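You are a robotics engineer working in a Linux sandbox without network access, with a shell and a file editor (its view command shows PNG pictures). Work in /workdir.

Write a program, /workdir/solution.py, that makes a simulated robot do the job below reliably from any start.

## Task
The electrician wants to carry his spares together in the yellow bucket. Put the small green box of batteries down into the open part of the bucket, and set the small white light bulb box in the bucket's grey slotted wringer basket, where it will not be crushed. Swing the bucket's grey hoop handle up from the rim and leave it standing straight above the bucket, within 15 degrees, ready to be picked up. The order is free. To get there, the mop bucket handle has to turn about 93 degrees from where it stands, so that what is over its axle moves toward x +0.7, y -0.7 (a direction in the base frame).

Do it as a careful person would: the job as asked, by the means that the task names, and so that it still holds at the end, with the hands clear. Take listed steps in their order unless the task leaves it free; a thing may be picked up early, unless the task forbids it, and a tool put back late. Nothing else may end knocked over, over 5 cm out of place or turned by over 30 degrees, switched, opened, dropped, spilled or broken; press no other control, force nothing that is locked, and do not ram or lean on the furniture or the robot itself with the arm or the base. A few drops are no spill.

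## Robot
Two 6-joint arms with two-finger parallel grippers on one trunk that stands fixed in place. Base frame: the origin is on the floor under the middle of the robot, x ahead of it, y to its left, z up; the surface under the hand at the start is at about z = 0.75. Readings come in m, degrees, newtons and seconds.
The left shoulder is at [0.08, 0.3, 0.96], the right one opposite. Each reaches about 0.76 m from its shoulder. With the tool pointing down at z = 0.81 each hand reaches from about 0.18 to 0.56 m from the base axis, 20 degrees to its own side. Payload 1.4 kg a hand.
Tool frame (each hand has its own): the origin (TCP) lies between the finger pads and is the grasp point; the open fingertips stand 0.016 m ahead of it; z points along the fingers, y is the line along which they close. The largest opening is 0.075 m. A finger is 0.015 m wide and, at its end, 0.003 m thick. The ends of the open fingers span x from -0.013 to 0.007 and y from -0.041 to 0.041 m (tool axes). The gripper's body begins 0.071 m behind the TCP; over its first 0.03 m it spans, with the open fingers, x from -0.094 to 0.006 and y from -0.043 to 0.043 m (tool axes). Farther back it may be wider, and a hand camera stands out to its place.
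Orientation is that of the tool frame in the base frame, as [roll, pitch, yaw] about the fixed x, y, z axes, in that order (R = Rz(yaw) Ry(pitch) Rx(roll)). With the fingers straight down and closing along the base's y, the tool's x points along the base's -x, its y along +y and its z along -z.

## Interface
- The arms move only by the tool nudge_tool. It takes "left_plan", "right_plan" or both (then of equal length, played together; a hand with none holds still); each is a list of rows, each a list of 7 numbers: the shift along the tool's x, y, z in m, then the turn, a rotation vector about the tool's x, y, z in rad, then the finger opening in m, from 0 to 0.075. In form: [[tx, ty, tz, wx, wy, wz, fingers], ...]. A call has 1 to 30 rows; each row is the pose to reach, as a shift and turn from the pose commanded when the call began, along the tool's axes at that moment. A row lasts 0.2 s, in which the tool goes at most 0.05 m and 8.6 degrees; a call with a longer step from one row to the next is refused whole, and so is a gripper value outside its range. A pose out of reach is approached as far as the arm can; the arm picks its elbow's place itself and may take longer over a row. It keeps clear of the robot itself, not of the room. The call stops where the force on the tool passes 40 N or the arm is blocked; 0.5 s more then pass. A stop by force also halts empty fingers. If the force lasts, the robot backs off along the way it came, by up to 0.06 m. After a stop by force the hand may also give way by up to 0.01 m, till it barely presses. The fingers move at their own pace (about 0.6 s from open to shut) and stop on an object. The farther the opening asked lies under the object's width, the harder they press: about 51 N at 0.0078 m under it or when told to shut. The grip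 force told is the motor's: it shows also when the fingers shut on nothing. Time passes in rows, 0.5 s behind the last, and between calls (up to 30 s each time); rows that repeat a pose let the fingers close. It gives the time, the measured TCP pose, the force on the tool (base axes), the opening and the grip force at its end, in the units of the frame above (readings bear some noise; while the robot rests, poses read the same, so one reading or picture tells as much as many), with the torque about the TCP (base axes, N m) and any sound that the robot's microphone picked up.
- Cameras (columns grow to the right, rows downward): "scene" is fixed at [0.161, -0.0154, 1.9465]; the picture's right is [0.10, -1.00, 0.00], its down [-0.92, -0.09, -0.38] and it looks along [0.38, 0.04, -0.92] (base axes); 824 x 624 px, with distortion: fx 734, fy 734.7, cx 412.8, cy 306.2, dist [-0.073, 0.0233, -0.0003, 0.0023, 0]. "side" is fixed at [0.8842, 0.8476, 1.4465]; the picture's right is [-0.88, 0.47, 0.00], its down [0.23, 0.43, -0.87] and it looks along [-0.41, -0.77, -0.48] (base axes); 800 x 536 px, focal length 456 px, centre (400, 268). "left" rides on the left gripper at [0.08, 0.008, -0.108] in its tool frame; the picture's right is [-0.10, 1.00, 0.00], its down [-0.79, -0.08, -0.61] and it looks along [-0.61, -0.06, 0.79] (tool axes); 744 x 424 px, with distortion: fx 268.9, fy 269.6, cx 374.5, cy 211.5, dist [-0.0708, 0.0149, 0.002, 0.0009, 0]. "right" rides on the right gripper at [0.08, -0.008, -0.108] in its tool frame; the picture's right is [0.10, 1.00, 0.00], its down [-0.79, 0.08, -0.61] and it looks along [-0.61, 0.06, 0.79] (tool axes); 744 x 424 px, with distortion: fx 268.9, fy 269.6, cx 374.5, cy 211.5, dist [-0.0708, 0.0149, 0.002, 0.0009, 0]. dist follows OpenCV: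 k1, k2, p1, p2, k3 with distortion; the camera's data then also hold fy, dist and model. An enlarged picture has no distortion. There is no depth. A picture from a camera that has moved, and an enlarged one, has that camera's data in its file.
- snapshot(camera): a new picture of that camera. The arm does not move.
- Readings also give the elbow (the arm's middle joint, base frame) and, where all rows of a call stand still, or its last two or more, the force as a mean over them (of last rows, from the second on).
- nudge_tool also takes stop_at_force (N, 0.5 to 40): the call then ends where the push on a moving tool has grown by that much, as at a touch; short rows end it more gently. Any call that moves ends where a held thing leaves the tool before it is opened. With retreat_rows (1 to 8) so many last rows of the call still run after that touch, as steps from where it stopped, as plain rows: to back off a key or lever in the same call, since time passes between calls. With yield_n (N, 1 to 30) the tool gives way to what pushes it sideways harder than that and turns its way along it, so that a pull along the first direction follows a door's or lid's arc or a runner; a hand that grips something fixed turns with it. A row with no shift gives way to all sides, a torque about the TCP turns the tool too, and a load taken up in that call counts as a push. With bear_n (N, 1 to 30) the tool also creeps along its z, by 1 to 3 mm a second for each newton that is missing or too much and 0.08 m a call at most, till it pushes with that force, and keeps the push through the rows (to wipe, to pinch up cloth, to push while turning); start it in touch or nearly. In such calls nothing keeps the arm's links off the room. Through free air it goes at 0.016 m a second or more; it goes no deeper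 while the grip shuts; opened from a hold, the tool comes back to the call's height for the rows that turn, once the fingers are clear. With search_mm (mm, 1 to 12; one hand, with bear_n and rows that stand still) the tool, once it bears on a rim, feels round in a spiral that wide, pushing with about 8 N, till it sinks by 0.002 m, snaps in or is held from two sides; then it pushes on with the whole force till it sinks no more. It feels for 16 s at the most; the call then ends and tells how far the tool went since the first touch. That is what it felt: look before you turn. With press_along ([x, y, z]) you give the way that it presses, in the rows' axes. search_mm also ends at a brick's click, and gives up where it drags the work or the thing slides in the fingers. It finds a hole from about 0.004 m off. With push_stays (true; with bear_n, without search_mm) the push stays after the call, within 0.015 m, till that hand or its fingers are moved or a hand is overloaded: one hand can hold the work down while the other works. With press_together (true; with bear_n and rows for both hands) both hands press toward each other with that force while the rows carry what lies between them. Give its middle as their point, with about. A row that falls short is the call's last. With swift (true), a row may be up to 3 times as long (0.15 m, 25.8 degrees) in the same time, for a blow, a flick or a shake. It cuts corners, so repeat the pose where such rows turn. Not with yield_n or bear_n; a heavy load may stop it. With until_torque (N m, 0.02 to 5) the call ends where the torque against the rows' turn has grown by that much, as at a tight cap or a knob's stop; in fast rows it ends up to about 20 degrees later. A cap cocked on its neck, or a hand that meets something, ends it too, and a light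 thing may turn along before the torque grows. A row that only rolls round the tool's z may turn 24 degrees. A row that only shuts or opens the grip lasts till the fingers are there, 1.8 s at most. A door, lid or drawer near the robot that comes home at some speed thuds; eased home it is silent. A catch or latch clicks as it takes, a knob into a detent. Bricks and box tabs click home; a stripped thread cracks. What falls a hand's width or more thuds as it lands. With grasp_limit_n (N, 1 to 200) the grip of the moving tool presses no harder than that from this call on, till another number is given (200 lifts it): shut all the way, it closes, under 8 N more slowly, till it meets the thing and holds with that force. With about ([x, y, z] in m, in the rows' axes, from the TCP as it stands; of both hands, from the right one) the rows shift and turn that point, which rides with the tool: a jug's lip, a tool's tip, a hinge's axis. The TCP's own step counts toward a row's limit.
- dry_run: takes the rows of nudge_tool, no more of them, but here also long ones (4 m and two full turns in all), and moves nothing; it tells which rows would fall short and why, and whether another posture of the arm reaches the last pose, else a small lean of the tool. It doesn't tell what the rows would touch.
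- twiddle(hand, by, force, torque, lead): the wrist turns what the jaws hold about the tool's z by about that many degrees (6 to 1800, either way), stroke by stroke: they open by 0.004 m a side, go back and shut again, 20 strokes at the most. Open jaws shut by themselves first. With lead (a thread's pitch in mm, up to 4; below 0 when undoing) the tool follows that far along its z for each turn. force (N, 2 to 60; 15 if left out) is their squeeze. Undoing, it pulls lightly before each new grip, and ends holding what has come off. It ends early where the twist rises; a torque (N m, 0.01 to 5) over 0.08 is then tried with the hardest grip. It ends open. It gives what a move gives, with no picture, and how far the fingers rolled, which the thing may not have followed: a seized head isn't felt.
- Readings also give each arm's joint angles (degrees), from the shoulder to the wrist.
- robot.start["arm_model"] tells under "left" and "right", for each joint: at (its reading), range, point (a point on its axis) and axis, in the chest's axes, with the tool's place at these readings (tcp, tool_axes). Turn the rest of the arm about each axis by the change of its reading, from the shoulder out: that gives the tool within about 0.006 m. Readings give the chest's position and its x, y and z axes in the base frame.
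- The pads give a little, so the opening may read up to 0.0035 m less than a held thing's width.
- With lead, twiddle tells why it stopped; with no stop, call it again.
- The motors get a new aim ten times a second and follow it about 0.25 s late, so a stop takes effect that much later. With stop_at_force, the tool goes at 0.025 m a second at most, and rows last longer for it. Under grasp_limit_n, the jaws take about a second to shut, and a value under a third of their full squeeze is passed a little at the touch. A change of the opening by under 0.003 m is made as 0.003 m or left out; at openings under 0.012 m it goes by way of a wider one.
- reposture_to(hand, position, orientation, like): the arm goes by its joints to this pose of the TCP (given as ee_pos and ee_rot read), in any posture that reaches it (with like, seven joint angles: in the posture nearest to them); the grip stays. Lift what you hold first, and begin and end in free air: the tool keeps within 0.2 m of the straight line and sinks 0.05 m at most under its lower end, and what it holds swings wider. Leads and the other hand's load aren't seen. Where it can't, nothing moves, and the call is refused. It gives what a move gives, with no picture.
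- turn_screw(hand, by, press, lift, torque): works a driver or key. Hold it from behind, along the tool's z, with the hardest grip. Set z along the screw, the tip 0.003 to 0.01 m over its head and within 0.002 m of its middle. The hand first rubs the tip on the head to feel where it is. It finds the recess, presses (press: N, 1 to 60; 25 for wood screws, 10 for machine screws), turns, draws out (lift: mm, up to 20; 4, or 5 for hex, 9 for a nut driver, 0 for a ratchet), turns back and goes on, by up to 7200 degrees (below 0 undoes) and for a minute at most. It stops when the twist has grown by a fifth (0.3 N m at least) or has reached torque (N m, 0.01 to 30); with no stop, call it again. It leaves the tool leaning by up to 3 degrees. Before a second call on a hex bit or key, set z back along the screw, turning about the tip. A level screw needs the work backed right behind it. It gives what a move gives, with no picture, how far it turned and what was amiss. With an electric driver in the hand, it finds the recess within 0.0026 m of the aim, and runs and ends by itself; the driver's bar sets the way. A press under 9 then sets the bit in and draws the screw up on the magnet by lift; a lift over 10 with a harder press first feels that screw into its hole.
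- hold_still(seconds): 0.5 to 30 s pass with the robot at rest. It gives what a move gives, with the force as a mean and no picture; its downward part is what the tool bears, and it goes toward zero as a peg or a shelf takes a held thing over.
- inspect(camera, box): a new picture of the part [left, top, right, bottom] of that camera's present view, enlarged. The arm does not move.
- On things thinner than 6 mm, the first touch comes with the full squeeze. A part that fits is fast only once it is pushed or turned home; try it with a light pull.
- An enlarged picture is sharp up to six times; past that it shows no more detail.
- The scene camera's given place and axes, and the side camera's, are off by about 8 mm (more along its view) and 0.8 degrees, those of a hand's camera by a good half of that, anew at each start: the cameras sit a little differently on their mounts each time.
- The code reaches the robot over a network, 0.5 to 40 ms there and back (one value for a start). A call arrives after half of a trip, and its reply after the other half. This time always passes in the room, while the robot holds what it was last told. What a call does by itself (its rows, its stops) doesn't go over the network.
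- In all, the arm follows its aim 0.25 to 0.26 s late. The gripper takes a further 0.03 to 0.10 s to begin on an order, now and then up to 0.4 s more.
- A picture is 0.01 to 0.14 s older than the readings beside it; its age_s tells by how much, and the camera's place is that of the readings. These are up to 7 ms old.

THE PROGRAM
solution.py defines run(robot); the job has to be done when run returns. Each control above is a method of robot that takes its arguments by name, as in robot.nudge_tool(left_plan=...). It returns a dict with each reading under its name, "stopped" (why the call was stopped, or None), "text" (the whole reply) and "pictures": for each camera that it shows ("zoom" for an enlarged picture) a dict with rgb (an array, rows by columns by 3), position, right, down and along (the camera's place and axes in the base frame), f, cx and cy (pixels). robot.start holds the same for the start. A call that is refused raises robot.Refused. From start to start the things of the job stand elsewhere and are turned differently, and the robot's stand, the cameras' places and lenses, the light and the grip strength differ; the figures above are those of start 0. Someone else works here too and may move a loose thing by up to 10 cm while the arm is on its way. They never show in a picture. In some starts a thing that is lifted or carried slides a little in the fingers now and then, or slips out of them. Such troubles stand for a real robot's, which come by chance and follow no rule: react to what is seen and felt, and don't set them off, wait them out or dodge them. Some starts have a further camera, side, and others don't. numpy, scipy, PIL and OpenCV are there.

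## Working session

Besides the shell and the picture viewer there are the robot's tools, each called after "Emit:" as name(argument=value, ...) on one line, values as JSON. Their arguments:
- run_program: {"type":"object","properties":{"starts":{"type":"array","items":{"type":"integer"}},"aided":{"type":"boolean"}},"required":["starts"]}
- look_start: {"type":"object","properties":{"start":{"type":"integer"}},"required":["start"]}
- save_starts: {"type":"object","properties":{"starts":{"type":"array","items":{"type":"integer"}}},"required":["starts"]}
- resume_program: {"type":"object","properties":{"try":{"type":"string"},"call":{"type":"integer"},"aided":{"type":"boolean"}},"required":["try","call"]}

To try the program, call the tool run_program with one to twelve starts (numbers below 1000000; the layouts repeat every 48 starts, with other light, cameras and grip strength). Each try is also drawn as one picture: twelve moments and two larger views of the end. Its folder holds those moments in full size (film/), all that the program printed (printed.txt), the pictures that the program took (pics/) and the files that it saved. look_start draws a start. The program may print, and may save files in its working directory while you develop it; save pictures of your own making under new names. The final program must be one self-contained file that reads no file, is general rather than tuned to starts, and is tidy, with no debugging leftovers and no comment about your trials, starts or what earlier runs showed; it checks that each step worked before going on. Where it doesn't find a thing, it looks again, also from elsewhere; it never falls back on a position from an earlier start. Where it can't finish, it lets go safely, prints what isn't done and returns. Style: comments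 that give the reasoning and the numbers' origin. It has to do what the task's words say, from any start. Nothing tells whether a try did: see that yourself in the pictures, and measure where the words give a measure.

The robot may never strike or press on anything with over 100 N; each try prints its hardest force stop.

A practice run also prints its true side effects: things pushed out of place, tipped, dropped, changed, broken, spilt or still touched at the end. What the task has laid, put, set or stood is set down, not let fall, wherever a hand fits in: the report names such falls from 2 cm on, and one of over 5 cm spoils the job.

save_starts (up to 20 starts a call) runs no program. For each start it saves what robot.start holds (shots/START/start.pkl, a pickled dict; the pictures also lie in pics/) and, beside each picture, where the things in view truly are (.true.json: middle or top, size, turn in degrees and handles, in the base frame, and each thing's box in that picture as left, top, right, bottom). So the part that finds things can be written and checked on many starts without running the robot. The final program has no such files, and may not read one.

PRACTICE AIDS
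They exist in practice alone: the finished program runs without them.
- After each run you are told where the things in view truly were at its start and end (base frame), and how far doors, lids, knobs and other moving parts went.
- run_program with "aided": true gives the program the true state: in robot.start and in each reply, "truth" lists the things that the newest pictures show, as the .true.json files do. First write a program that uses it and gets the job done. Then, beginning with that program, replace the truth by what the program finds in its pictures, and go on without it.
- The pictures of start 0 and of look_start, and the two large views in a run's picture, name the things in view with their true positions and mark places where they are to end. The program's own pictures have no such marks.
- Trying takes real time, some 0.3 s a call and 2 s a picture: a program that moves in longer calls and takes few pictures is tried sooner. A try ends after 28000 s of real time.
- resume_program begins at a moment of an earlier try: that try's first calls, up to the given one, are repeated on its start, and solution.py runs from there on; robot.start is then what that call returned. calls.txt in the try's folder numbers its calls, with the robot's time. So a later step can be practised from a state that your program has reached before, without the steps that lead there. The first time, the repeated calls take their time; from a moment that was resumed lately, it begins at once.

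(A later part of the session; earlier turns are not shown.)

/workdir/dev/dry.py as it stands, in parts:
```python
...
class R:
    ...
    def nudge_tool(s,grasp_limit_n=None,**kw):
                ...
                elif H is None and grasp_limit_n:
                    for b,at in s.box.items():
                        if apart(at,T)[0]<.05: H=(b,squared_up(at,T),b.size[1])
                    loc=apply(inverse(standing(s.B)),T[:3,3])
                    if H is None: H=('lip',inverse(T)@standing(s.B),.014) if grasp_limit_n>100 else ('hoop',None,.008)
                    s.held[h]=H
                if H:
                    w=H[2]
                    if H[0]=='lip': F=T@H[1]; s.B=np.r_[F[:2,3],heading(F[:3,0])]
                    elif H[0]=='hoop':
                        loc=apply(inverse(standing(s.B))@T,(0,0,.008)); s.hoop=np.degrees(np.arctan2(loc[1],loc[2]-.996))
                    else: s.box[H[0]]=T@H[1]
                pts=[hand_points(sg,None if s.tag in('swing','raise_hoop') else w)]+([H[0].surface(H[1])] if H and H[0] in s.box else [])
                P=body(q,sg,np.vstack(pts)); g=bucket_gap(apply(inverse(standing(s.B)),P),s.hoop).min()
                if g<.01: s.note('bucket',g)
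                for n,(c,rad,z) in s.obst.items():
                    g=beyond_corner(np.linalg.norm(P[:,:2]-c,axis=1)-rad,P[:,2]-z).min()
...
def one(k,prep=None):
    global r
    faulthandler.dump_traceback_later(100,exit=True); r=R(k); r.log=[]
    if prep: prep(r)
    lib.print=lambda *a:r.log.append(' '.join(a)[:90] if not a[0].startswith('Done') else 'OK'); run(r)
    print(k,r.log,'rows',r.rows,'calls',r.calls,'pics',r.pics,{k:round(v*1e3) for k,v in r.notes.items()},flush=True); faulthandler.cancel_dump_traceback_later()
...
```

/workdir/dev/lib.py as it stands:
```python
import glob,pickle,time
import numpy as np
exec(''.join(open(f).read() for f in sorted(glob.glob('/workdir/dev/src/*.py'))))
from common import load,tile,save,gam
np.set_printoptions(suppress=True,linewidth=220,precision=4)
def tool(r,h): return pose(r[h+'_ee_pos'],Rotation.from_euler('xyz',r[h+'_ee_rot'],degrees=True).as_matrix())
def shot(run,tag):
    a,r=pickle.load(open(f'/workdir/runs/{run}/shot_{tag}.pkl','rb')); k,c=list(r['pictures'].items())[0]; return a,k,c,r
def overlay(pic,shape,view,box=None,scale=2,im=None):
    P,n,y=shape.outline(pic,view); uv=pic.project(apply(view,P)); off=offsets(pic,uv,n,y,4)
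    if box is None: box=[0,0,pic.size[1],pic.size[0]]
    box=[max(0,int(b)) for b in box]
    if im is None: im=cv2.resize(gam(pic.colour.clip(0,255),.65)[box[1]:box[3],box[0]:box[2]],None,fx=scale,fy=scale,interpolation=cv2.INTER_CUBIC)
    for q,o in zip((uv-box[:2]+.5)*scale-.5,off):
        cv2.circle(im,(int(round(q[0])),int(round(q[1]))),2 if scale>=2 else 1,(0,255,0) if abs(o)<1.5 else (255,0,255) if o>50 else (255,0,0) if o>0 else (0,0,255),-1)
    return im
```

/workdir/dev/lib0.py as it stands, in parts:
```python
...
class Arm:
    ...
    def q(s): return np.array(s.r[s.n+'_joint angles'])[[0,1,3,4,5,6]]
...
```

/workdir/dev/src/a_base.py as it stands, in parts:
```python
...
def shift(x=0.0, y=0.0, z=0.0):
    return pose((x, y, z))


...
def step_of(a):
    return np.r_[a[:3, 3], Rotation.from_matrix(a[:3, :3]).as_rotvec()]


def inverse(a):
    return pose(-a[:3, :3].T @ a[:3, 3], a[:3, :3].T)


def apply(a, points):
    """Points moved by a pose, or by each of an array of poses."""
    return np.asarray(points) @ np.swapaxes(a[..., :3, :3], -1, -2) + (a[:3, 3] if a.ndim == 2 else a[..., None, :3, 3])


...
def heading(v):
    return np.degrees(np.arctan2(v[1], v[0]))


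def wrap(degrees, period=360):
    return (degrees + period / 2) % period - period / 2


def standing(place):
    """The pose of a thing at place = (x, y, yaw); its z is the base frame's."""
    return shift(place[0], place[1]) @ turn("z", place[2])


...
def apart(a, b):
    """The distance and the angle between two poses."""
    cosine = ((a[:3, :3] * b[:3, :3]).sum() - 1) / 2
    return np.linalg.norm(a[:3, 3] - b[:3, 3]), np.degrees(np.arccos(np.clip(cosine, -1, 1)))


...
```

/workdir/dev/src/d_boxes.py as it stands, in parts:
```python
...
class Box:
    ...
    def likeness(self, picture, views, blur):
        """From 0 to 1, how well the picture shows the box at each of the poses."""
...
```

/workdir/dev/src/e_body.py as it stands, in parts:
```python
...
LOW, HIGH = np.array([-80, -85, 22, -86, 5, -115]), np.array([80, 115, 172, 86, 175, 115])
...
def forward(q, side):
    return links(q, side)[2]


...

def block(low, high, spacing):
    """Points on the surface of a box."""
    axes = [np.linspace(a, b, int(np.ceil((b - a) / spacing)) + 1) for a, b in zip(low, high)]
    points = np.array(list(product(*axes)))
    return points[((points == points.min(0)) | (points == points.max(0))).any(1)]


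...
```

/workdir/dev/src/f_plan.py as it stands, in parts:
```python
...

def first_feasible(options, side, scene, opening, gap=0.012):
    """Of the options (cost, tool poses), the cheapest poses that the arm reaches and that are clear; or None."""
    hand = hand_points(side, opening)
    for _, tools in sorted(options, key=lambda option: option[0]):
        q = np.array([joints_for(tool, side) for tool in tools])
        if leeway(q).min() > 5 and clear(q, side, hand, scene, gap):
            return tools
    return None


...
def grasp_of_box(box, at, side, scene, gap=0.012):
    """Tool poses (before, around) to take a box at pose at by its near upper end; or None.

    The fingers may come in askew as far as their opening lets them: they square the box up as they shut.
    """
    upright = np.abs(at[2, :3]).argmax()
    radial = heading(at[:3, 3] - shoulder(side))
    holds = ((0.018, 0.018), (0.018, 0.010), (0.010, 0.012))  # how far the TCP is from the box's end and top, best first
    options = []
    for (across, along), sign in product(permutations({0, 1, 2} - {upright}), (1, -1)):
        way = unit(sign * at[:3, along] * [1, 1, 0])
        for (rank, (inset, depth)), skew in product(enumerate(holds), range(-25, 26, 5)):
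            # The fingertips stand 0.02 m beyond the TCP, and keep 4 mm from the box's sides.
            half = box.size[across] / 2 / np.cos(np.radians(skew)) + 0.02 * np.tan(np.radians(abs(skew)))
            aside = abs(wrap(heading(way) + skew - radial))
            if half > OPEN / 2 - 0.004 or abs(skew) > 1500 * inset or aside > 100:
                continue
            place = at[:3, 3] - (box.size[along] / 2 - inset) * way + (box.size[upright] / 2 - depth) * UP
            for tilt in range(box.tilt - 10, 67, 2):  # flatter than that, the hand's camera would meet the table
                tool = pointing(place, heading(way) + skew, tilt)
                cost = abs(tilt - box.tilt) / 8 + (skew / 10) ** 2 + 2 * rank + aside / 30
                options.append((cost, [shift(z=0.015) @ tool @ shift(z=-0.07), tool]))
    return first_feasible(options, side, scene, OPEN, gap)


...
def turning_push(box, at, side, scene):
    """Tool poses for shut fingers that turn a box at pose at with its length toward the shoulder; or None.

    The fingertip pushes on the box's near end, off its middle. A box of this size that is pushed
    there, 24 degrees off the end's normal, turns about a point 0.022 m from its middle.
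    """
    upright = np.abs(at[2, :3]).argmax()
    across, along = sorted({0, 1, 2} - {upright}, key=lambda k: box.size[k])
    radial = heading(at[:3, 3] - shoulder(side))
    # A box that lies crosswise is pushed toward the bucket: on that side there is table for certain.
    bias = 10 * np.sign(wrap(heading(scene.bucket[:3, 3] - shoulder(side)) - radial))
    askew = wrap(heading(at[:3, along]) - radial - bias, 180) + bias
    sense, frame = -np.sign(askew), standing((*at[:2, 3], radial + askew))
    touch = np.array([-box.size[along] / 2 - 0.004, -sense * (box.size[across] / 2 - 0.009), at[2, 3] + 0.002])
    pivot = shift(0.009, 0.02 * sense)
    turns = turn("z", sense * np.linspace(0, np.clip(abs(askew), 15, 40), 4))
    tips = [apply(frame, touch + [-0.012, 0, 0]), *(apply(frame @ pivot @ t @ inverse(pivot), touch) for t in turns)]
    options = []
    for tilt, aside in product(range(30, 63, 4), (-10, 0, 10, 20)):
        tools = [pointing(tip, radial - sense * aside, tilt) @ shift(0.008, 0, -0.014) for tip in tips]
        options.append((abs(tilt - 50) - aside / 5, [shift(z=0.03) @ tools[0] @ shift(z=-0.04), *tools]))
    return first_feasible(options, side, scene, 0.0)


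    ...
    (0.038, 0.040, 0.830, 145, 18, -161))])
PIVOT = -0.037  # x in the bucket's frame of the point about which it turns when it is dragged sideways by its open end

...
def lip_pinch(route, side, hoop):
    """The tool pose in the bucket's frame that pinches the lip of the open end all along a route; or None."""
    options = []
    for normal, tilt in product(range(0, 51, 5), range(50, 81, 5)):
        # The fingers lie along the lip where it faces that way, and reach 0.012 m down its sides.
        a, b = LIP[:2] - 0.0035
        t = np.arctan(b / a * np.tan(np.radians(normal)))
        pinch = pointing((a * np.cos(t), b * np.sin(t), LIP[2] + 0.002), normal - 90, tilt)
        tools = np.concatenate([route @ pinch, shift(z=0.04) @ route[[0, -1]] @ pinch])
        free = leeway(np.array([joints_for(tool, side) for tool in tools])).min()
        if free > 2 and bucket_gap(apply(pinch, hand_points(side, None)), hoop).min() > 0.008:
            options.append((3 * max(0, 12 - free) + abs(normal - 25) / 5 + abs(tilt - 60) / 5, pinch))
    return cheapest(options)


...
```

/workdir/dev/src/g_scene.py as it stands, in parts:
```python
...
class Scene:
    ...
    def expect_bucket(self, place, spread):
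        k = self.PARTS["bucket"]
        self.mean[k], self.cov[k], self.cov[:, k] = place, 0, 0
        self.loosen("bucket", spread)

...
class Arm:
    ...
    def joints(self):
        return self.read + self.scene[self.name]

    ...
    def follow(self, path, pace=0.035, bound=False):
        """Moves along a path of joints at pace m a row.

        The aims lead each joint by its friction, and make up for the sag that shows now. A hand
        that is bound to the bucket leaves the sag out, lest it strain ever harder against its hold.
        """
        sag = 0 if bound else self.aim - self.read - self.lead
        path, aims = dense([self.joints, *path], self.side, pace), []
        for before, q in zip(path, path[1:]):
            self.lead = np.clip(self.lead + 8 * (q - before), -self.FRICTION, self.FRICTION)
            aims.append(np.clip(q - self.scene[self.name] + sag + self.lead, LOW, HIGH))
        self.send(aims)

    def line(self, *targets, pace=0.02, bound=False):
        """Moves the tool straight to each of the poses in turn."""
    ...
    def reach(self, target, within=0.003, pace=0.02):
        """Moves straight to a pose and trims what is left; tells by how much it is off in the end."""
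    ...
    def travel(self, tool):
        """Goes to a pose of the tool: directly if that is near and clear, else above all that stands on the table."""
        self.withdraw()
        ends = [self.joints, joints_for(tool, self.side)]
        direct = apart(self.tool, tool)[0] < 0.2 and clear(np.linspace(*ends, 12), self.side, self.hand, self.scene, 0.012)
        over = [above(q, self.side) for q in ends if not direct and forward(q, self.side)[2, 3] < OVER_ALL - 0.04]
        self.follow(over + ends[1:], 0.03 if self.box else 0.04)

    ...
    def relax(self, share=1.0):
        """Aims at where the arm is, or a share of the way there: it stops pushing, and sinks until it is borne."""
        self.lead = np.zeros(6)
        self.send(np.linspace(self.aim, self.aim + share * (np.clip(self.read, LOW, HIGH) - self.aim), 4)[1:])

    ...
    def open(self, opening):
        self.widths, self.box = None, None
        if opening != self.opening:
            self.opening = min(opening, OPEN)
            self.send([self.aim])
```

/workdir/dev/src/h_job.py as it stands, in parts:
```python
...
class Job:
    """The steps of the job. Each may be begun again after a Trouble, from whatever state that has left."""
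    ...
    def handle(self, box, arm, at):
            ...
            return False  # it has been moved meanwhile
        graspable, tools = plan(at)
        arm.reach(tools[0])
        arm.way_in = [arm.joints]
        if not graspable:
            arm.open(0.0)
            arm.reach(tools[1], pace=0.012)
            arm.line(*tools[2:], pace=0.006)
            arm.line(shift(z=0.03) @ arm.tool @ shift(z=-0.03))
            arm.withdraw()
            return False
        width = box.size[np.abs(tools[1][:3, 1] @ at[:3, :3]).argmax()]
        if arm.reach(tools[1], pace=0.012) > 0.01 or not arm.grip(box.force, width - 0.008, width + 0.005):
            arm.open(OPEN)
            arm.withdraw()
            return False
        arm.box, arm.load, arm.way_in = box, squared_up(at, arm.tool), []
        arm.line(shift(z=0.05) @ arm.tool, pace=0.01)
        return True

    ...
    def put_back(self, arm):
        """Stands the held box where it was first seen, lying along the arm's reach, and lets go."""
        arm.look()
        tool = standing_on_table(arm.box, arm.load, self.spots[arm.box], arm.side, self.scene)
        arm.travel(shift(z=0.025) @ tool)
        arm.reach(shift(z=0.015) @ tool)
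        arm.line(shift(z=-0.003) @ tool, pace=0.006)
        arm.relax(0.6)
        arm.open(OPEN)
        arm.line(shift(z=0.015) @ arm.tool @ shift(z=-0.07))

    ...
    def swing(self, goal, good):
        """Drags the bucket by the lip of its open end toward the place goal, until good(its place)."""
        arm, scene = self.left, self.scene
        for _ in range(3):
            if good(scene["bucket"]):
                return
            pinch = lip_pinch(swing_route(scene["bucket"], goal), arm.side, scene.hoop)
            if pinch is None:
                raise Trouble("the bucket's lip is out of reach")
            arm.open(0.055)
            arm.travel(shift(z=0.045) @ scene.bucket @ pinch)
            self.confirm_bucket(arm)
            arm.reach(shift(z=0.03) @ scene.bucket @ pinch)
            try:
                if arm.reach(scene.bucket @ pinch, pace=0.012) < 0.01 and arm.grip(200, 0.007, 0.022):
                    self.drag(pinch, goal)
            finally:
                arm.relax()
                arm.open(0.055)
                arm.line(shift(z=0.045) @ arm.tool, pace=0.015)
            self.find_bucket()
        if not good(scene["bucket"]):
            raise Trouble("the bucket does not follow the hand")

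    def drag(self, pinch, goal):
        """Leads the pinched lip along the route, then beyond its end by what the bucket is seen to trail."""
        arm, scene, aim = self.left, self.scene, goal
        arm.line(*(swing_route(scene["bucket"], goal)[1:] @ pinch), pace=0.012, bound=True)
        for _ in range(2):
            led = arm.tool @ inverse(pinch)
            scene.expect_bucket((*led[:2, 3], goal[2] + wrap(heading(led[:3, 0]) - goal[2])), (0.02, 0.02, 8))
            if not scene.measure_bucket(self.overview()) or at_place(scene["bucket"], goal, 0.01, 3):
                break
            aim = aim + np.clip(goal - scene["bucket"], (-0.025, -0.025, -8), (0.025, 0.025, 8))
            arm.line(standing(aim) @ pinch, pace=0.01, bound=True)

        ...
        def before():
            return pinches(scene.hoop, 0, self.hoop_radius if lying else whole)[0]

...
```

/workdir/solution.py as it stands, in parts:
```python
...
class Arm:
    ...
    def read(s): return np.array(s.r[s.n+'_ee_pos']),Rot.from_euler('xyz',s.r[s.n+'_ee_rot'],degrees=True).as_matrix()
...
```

```bash
cd /workdir/dev; export OMP_NUM_THREADS=1; cat > t23.py <<'E'
import dry,sys
from lib import *
f=dry.R.nudge_tool
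def g(s,**k):
    s.notes={}; o=f(s,**k)
    if s.tag in('swing','find_bucket') and 'left_plan' in k: print(s.tag,len(k['left_plan']),s.q['left'].round(),apply(inverse(standing(s.B)),forward(s.q['left'],1)[:3,3]).round(3),s.B.round(3),{a:round(b*1e3) for a,b in s.notes.items()})
    return o
dry.R.nudge_tool=g
dry.one(int(sys.argv[1]))
E
python t23.py 25; python t23.py 18
```

```text
find_bucket 13 [-25. -10.  90.  50.  90.   0.] [0.252 0.522 1.129] [ 0.577 -0.095 45.   ] {}
find_bucket 17 [-25. -10.  90.  50.  90.  -0.] [0.253 0.522 1.134] [ 0.577 -0.095 45.   ] {}
swing 1 [-25. -10.  90.  50.  90.  -0.] [0.253 0.522 1.134] [ 0.577 -0.095 45.   ] {}
swing 18 [21. 51. 36. 28. 86. -2.] [0.176 0.033 1.058] [ 0.577 -0.095 45.   ] {}
swing 1 [21. 49. 43. 23. 86. -2.] [0.175 0.034 1.045] [ 0.577 -0.095 45.   ] {}
swing 3 [21. 47. 53. 15. 86. -2.] [0.176 0.034 1.014] [ 0.577 -0.095 45.   ] {}
swing 1 [21. 47. 53. 15. 86. -2.] [0.176 0.034 1.014] [ 0.577 -0.095 45.   ] {}
swing 30 [ 38.  19.  93.  22. 142.  37.] [0.167 0.024 1.01 ] [ 0.536 -0.068 92.371] {}
swing 10 [ 46.  27.  77.  65. 154.  77.] [0.162 0.028 1.01 ] [  0.523  -0.057 108.135] {}
swing 2 [ 46.  31.  71.  67. 154.  77.] [0.162 0.028 1.01 ] [  0.533  -0.069 108.117] {}
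swing 3 [ 46.  31.  71.  67. 154.  77.] [0.162 0.028 1.01 ] [  0.533  -0.069 108.117] {}
swing 1 [ 46.  31.  71.  67. 154.  77.] [0.162 0.028 1.01 ] [  0.533  -0.069 108.117] {}
swing 4 [ 46.  33.  58.  78. 154.  77.] [0.163 0.028 1.051] [  0.533  -0.069 108.117] {}
find_bucket 16 [-25. -10.  90.  50.  90.  -0.] [ 0.541 -0.022  1.134] [  0.533  -0.069 108.117] {}
find_bucket 13 [-25. -10.  90.  50.  90.  -0.] [ 0.541 -0.023  1.133] [  0.533  -0.069 108.117] {}
swing 1 [-25. -10.  90.  50.  90.  -0.] [ 0.541 -0.023  1.133] [  0.533  -0.069 108.117] {}
swing 15 [ 46.  28.  64.  75. 154.  77.] [0.175 0.034 1.058] [  0.533  -0.069 108.117] {}
swing 1 [ 46.  27.  69.  72. 154.  77.] [0.176 0.034 1.045] [  0.533  -0.069 108.117] {}
swing 3 [ 46.  27.  76.  64. 155.  77.] [0.176 0.034 1.014] [  0.533  -0.069 108.117] {}
swing 1 [ 46.  27.  76.  64. 155.  77.] [0.176 0.034 1.014] [  0.533  -0.069 108.117] {}
swing 30 [ 24.  32.  78.   6. 104.   7.] [0.178 0.017 1.008] [ 0.552 -0.082 60.735] {}
swing 10 [21. 48. 53. 15. 86. -2.] [0.183 0.018 1.007] [ 0.56  -0.089 44.957] {}
swing 3 [21. 55. 40. 21. 86. -2.] [0.183 0.018 1.007] [ 0.577 -0.095 44.969] {}
swing 3 [21. 55. 40. 21. 86. -2.] [0.183 0.018 1.007] [ 0.577 -0.095 44.969] {}
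swing 1 [21. 55. 40. 21. 86. -2.] [0.183 0.018 1.007] [ 0.577 -0.095 44.969] {}
swing 5 [21. 63. 23. 39. 86. -2.] [0.177 0.032 0.981] [ 0.577 -0.095 44.969] {'swing:bucket': -7, 'swing:leeway': 1}
find_bucket 20 [-25. -10.  90.  50.  90.   0.] [0.253 0.522 1.133] [ 0.577 -0.095 44.969] {}
find_bucket 15 [-25. -10.  90.  50.  90.  -0.] [0.253 0.522 1.133] [ 0.577 -0.095 44.969] {}
25 ['clr 22', 'swing', 'clr 9', 'swing', 'OK'] rows 701 calls 111 pics 38 {}
find_bucket 13 [-25. -10.  90.  50.  90.  -0.] [0.153 0.522 1.129] [ 0.648 -0.024 45.   ] {}
find_bucket 17 [-25. -10.  90.  50.  90.  -0.] [0.153 0.521 1.132] [ 0.648 -0.024 45.   ] {}
swing 1 [-25. -10.  90.  50.  90.  -0.] [0.153 0.521 1.132] [ 0.648 -0.024 45.   ] {}
swing 18 [11. 63. 23. 21. 77. -4.] [0.175 0.035 1.046] [ 0.648 -0.024 45.   ] {'swing:leeway': 1}
swing 1 [12. 59. 32. 14. 77. -4.] [0.176 0.033 1.042] [ 0.648 -0.024 45.   ] {}
swing 3 [12. 57. 43.  5. 77. -4.] [0.176 0.034 1.014] [ 0.648 -0.024 45.   ] {'swing:bucket': 9}
swing 1 [12. 57. 43.  5. 77. -4.] [0.176 0.034 1.014] [ 0.648 -0.024 45.   ] {'swing:bucket': 9}
swing 30 [ 30.  19. 103.  -3. 146.  24.] [0.165 0.02  1.008] [ 0.592  0.009 99.395] {'swing:bucket': 2}
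swing 10 [ 39.  27.  83.  59. 165.  77.] [0.164 0.027 1.011] [  0.575   0.023 117.611] {'swing:bucket': 5}
swing 2 [ 39.  30.  78.  60. 165.  77.] [0.165 0.028 1.011] [  0.589   0.014 117.625] {'swing:bucket': 6}
swing 3 [ 39.  30.  78.  60. 165.  77.] [0.165 0.028 1.011] [  0.589   0.014 117.625] {'swing:bucket': 6}
swing 1 [ 39.  30.  78.  60. 165.  77.] [0.165 0.028 1.011] [  0.589   0.014 117.625] {'swing:bucket': 6}
swing 4 [ 39.  31.  67.  70. 165.  77.] [0.166 0.029 1.053] [  0.589   0.014 117.625] {}
find_bucket 16 [-25. -10.  90.  50.  90.   0.] [ 0.482 -0.025  1.132] [  0.589   0.014 117.625] {}
find_bucket 11 [-25. -10.  90.  50.  90.  -0.] [ 0.481 -0.024  1.133] [  0.589   0.014 117.625] {}
swing 1 [-25. -10.  90.  50.  90.  -0.] [ 0.481 -0.024  1.133] [  0.589   0.014 117.625] {}
swing 15 [ 39.  27.  72.  69. 165.  77.] [0.176 0.034 1.061] [  0.589   0.014 117.625] {}
swing 1 [ 39.  27.  76.  65. 165.  77.] [0.176 0.034 1.044] [  0.589   0.014 117.625] {}
swing 3 [ 39.  27.  82.  58. 165.  77.] [0.176 0.034 1.014] [  0.589   0.014 117.625] {'swing:bucket': 9}
swing 1 [ 39.  27.  82.  58. 165.  77.] [0.176 0.034 1.014] [  0.589   0.014 117.625] {'swing:bucket': 9}
swing 30 [ 15.  37.  79. -10.  98.   2.] [0.179 0.021 1.009] [ 0.625 -0.013 63.235] {'swing:bucket': 4}
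swing 10 [12. 57. 44.  5. 77. -4.] [0.183 0.023 1.009] [ 0.635 -0.022 45.08 ] {'swing:bucket': 4}
swing 2 [11. 65. 28. 13. 77. -4.] [0.183 0.023 1.009] [ 0.648 -0.024 45.   ] {'swing:bucket': 2}
swing 3 [11. 65. 28. 13. 77. -4.] [0.183 0.023 1.009] [ 0.648 -0.024 45.   ] {'swing:bucket': 4}
swing 1 [11. 65. 28. 13. 77. -4.] [0.183 0.023 1.009] [ 0.648 -0.024 45.   ] {'swing:bucket': 4}
swing 4 [11. 68. 23. 25. 77. -4.] [0.173 0.038 0.973] [ 0.648 -0.024 45.   ] {'swing:leeway': 1, 'swing:bucket': -5}
find_bucket 19 [-25. -10.  90.  50.  90.  -0.] [0.152 0.521 1.133] [ 0.648 -0.024 45.   ] {'find_bucket:bucket': 8}
find_bucket 13 [-25. -10.  90.  50.  90.  -0.] [0.152 0.521 1.133] [ 0.648 -0.024 45.   ] {}
18 ['clr 20', 'swing', 'clr 9', 'swing', 'OK'] rows 705 calls 111 pics 38 {}
```

```bash
cd /workdir/dev; export OMP_NUM_THREADS=1; python - <<'E'
s=open('src/e_body.py').read()
s=s.replace('''def block(low''','''def within_range(q):
    """Joints in their ranges. If the elbow has to bend more, its neighbours keep the hand's way and lean."""
    short = max(0, LOW[2] - q[2])
    return np.clip(q + short * np.array([0, -0.49, 1, -0.51, 0, 0]), LOW, HIGH)


def block(low''',1)
open('src/e_body.py','w').write(s)
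s=open('src/g_scene.py').read()
s=s.replace("np.clip(q - self.scene[self.name] + sag + self.lead, LOW, HIGH)","within_range(q - self.scene[self.name] + sag + self.lead)").replace("np.clip(self.read, LOW, HIGH)","within_range(self.read)")
open('src/g_scene.py','w').write(s)
s=open('src/f_plan.py').read()
s=s.replace('''def first_feasible(''','''def drawn_back(tool, up, back):
    return shift(z=up) @ tool @ shift(z=-back)


def first_feasible(''')
s=s.replace("[shift(z=0.015) @ tool @ shift(z=-0.07), tool]","[drawn_back(tool, 0.015, 0.07), tool]").replace("[shift(z=0.03) @ tools[0] @ shift(z=-0.04), *tools]","[drawn_back(tools[0], 0.03, 0.04), *tools]")
s=s.replace("shift(z=0.04) @ route[[0, -1]] @ pinch]","drawn_back(route[[0, -1]] @ pinch, *OVER_LIP)]")
s=s.replace("product(range(0, 51, 5), range(50, 81, 5))","product(range(0, 41, 3), range(50, 79, 3))")
s=s.replace("abs(normal - 25) / 5 + abs(tilt - 60) / 5","abs(normal - 15) / 5 + abs(tilt - 60) / 2")
s=s.replace("PIVOT = -0.037","OVER_LIP = (0.03, 0.025)  # so far up and back from a pinch of the lip, the fingertips are 0.02 m clear of it\nPIVOT = -0.037")
open('src/f_plan.py','w').write(s)
s=open('src/h_job.py').read()
s=s.replace("arm.line(shift(z=0.03) @ arm.tool @ shift(z=-0.03))","arm.line(drawn_back(arm.tool, 0.03, 0.03))").replace("arm.line(shift(z=0.015) @ arm.tool @ shift(z=-0.07))","arm.line(drawn_back(arm.tool, 0.015, 0.07))")
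s=s.replace("arm.line(shift(z=0.05) @ arm.tool, pace=0.01)","arm.line(drawn_back(arm.tool, 0.05, 0.01), pace=0.01)")
s=s.replace("arm.travel(shift(z=0.045) @ scene.bucket @ pinch)","arm.travel(drawn_back(scene.bucket @ pinch, 0.04, 0.04))").replace("arm.reach(shift(z=0.03) @ scene.bucket @ pinch)","arm.reach(drawn_back(scene.bucket @ pinch, *OVER_LIP))").replace("arm.line(shift(z=0.045) @ arm.tool, pace=0.015)","arm.line(drawn_back(arm.tool, 0.04, 0.025), pace=0.015)")
s=s.replace("""            led = arm.tool @ inverse(pinch)
            scene.expect_bucket((*led[:2, 3],""","""            led = arm.tool @ inverse(pinch) @ shift(z=LIP[2])
            scene.expect_bucket((*led[:2, 3],""")
open('src/h_job.py','w').write(s)
s=open('dry.py').read()
s=s.replace("F=T@H[1]; s.B","F=T@H[1]@shift(z=1.01); s.B")
open('dry.py','w').write(s)
E
cat > tail.py <<'E'


# ================================================================ practice only: logging
import faulthandler, sys, time, pickle, functools
faulthandler.dump_traceback_later(LIMIT, exit=True, file=sys.__stderr__)
np.set_printoptions(suppress=True, linewidth=250, precision=4)
_L = dict(t=0.0, n=0, depth=0, truth={}, log=[], job=None, share=0, t0=time.time())
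def _p(*a): print('%6.1f #%-3d' % (_L['t'], _L['n']) + ' ' * _L['depth'], *a, flush=True)
def _truth(r):
    for x in r.get('truth') or []:
        if not ('top' in x and x['name'] == 'mop bucket'): _L['truth'][x['name']] = x
class _Proxy:
    def __init__(s, robot): s.r, s.start, s.Refused = robot, robot.start, robot.Refused; _truth(robot.start)
    def __getattr__(s, name):
        def call(**k):
            r = getattr(s.r, name)(**k); _L['n'] += 1; _L['t'] = r.get('t', _L['t']); _L['truth'] = _L['truth'] if name == 'nudge_tool' else {}; _truth(r); _L['last'] = r
            j = _L['job']
            _L['log'].append(dict(n=_L['n'], name=name, args=k, reply={a: b for a, b in r.items() if a != 'pictures'}, pics={a: {c: d for c, d in b.items() if c != 'rgb'} for a, b in (r.get('pictures') or {}).items()},
                             mean=j and j.scene.mean.copy(), cov=j and j.scene.cov.copy(), hoop=j and j.scene.hoop, arms=j and {a.name: dict(read=a.read, aim=a.aim, lead=a.lead, width=a.width, mount=a.mount, load=a.load, box=a.box and a.box.name) for a in j.arms}))
            extra = [l for l in r.get('text', '').split('\n') if l and not l.startswith(('t:', 'left_', 'right_', 'chest', 'truth', 'left joints', 'right joints'))] if name == 'nudge_tool' else []
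            if extra: _p('   !!', ' | '.join(extra)[:300])
            return r
        return call
def _at(at): return None if at is None else '%s yaw %.1f up %s' % (at[:3, 3], heading(at[:3, 0]), at[2, :3].round(2))
def _tb(box):
    t = _L['truth'].get(box.name); return t and (t['centre'], t['yaw'], t['tilt'])
def _wrap(cls, name, before=None, after=None):
    f = getattr(cls, name)
    @functools.wraps(f)
    def g(*a, **k):
        if before: _p(name, before(*a, **k)); _L['depth'] += 1
        try: r = f(*a, **k)
        finally:
            if before: _L['depth'] -= 1
        if after: _p(name, after(r, *a, **k))
        return r
    setattr(cls, name, g)
def _err(arm, T):
    r = _L['last']; return '%s err %s %.1fdeg sag %s q %s F %s w %.4f' % (arm.name[0], ((arm.tool - T)[:3, 3] * 1e3).round(1), apart(arm.tool, T)[1], ((forward(arm.aim, arm.side) - forward(arm.read, arm.side))[:3, 3] * 1e3).round(), arm.joints.round(), r.get(arm.name + '_wrist_force'), arm.width)
_fit = fit
def fit(*a, **k):
    r = _fit(*a, **k); _L['share'] = r[0]; return r
_descent, _hoop_angle = descent, hoop_angle
def descent(*a):
    r = _descent(*a); _p('descent clearance %.4f' % r[1], 'end', _at(inverse(a[1]) @ forward(r[0][-1], a[0]))); return r
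def hoop_angle(*a):
    r = _hoop_angle(*a); _p('HOOP seen', r, 'true', (_L['truth'].get('mop bucket handle') or {}).get('now')); return r
for _n in 'calibrate find_bucket pick put_back line_up_battery lower stow_bulb stow_battery swing_back raise_hoop'.split(): _wrap(Job, _n, lambda *a, **k: '')
_wrap(Job, 'swing', lambda s, goal, good: '%s -> %s' % (s.scene['bucket'], goal))
_wrap(Job, 'drag', lambda s, pinch, goal: _at(pinch))
_wrap(Job, 'handle', lambda s, b, a, at: b.name, lambda r, s, b, a, at: '%s load %s' % (r, _at(a.load) if r else ''))
_wrap(Job, 'see_box', None, lambda r, s, b, a, at: '%s true %s' % (_at(r), _tb(b)))
_wrap(Job, 'enlarged', None, lambda r, s, b, p, at: '%s: %s' % (at[:3, 3], [(round(float(l), 2), x[:3, 3].round(3).tolist()) for l, x in r[:1]]))
_wrap(Box, 'in_hand', None, lambda r, s, p, m, b: 'step %s like %.2f true %s' % (step_of(r @ inverse(b)), s.likeness(p, (inverse(m) @ r)[None], 2.0)[0], _tb(s)))
def _tk():
    t = _L['truth'].get('mop bucket'); return t and (t['centre'][:2], wrap(t['yaw'] + 180), t['tilt'], (_L['truth'].get('mop bucket handle') or {}).get('now'))
_wrap(Scene, 'measure_bucket', None, lambda r, s, p: '%s %.2f %s true %s L %s R %s' % (r, _L['share'], s['bucket'], _tk(), s['left'].round(1), s['right'].round(1)))
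_wrap(Arm, 'follow', None, lambda r, s, path, *a, **k: _err(s, forward(path[-1], s.side)))
_wrap(Arm, 'relax', None, lambda r, s, *a: _err(s, forward(s.aim + s.scene[s.name], s.side)))
_wrap(Arm, 'grip', None, lambda r, s, *a: '%s %s w %.4f' % (a, r, s.width))
_wrap(Arm, 'open', None, lambda r, s, w: '%.3f' % w)
_init, _run = Job.__init__, run
def _i(s, robot): _init(s, robot); _L['job'] = s
Job.__init__ = _i
def run(robot):
    try: _run(_Proxy(robot))
    finally:
        pickle.dump(_L['log'], open('log.pkl', 'wb')); print('real time %.0f s, cpu %.0f s' % (time.time() - _L['t0'], time.process_time())); faulthandler.cancel_dump_traceback_later()
E
cat > build.sh <<'E'
#!/bin/bash
# build.sh dev LIMIT | final
cd /workdir/dev
cat src/*.py > ../solution.py
if [ "$1" = dev ]; then sed "s/LIMIT/$2/" tail.py >> ../solution.py; fi
python -m py_compile ../solution.py && wc -l ../solution.py; python -m pyflakes ../solution.py 2>/dev/null | head
E
chmod +x build.sh; ./build.sh dev 2400;  timeout 500 python dry.py "[0,5,15,18,25,33,37]"; ls ../runs/011_start22/pics | head
```

```text
1678 ../solution.py
0 ['clr 22', 'push', 'swing', 'clr 9', 'swing', 'OK'] rows 715 calls 118 pics 38 {'lower:bucket': 6}
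5 ['clr 22', 'swing', 'clr 9', 'swing', 'OK'] rows 709 calls 110 pics 36 {'lower:bucket': 8}
15 ['clr 22', 'swing', 'clr 9', 'swing', 'OK'] rows 700 calls 110 pics 36 {'find_bucket:flask': 17, 'lower:bucket': 7}
18 ['clr 20', 'swing', 'clr 9', 'swing', 'OK'] rows 705 calls 109 pics 36 {'swing:bucket': 3, 'lower:bucket': 7, 'swing:leeway': 1}
25 ['clr 22', 'swing', 'clr 9', 'swing', 'OK'] rows 696 calls 109 pics 36 {'lower:bucket': 7}
33 ['clr 21', 'swing', 'clr 9', 'swing', 'OK'] rows 705 calls 109 pics 36 {'swing:bucket': 4, 'lower:bucket': 8, 'swing:leeway': 1}
37 ['clr 22', 'swing', 'clr 9', 'swing', 'OK'] rows 685 calls 109 pics 36 {'find_bucket:flask': 17, 'lower:bucket': 8}
000_left.json
000_left.png
000_right.json
000_right.png
000_scene.json
000_scene.png
000_side.json
000_side.png
001_zoom.json
001_zoom.png
```

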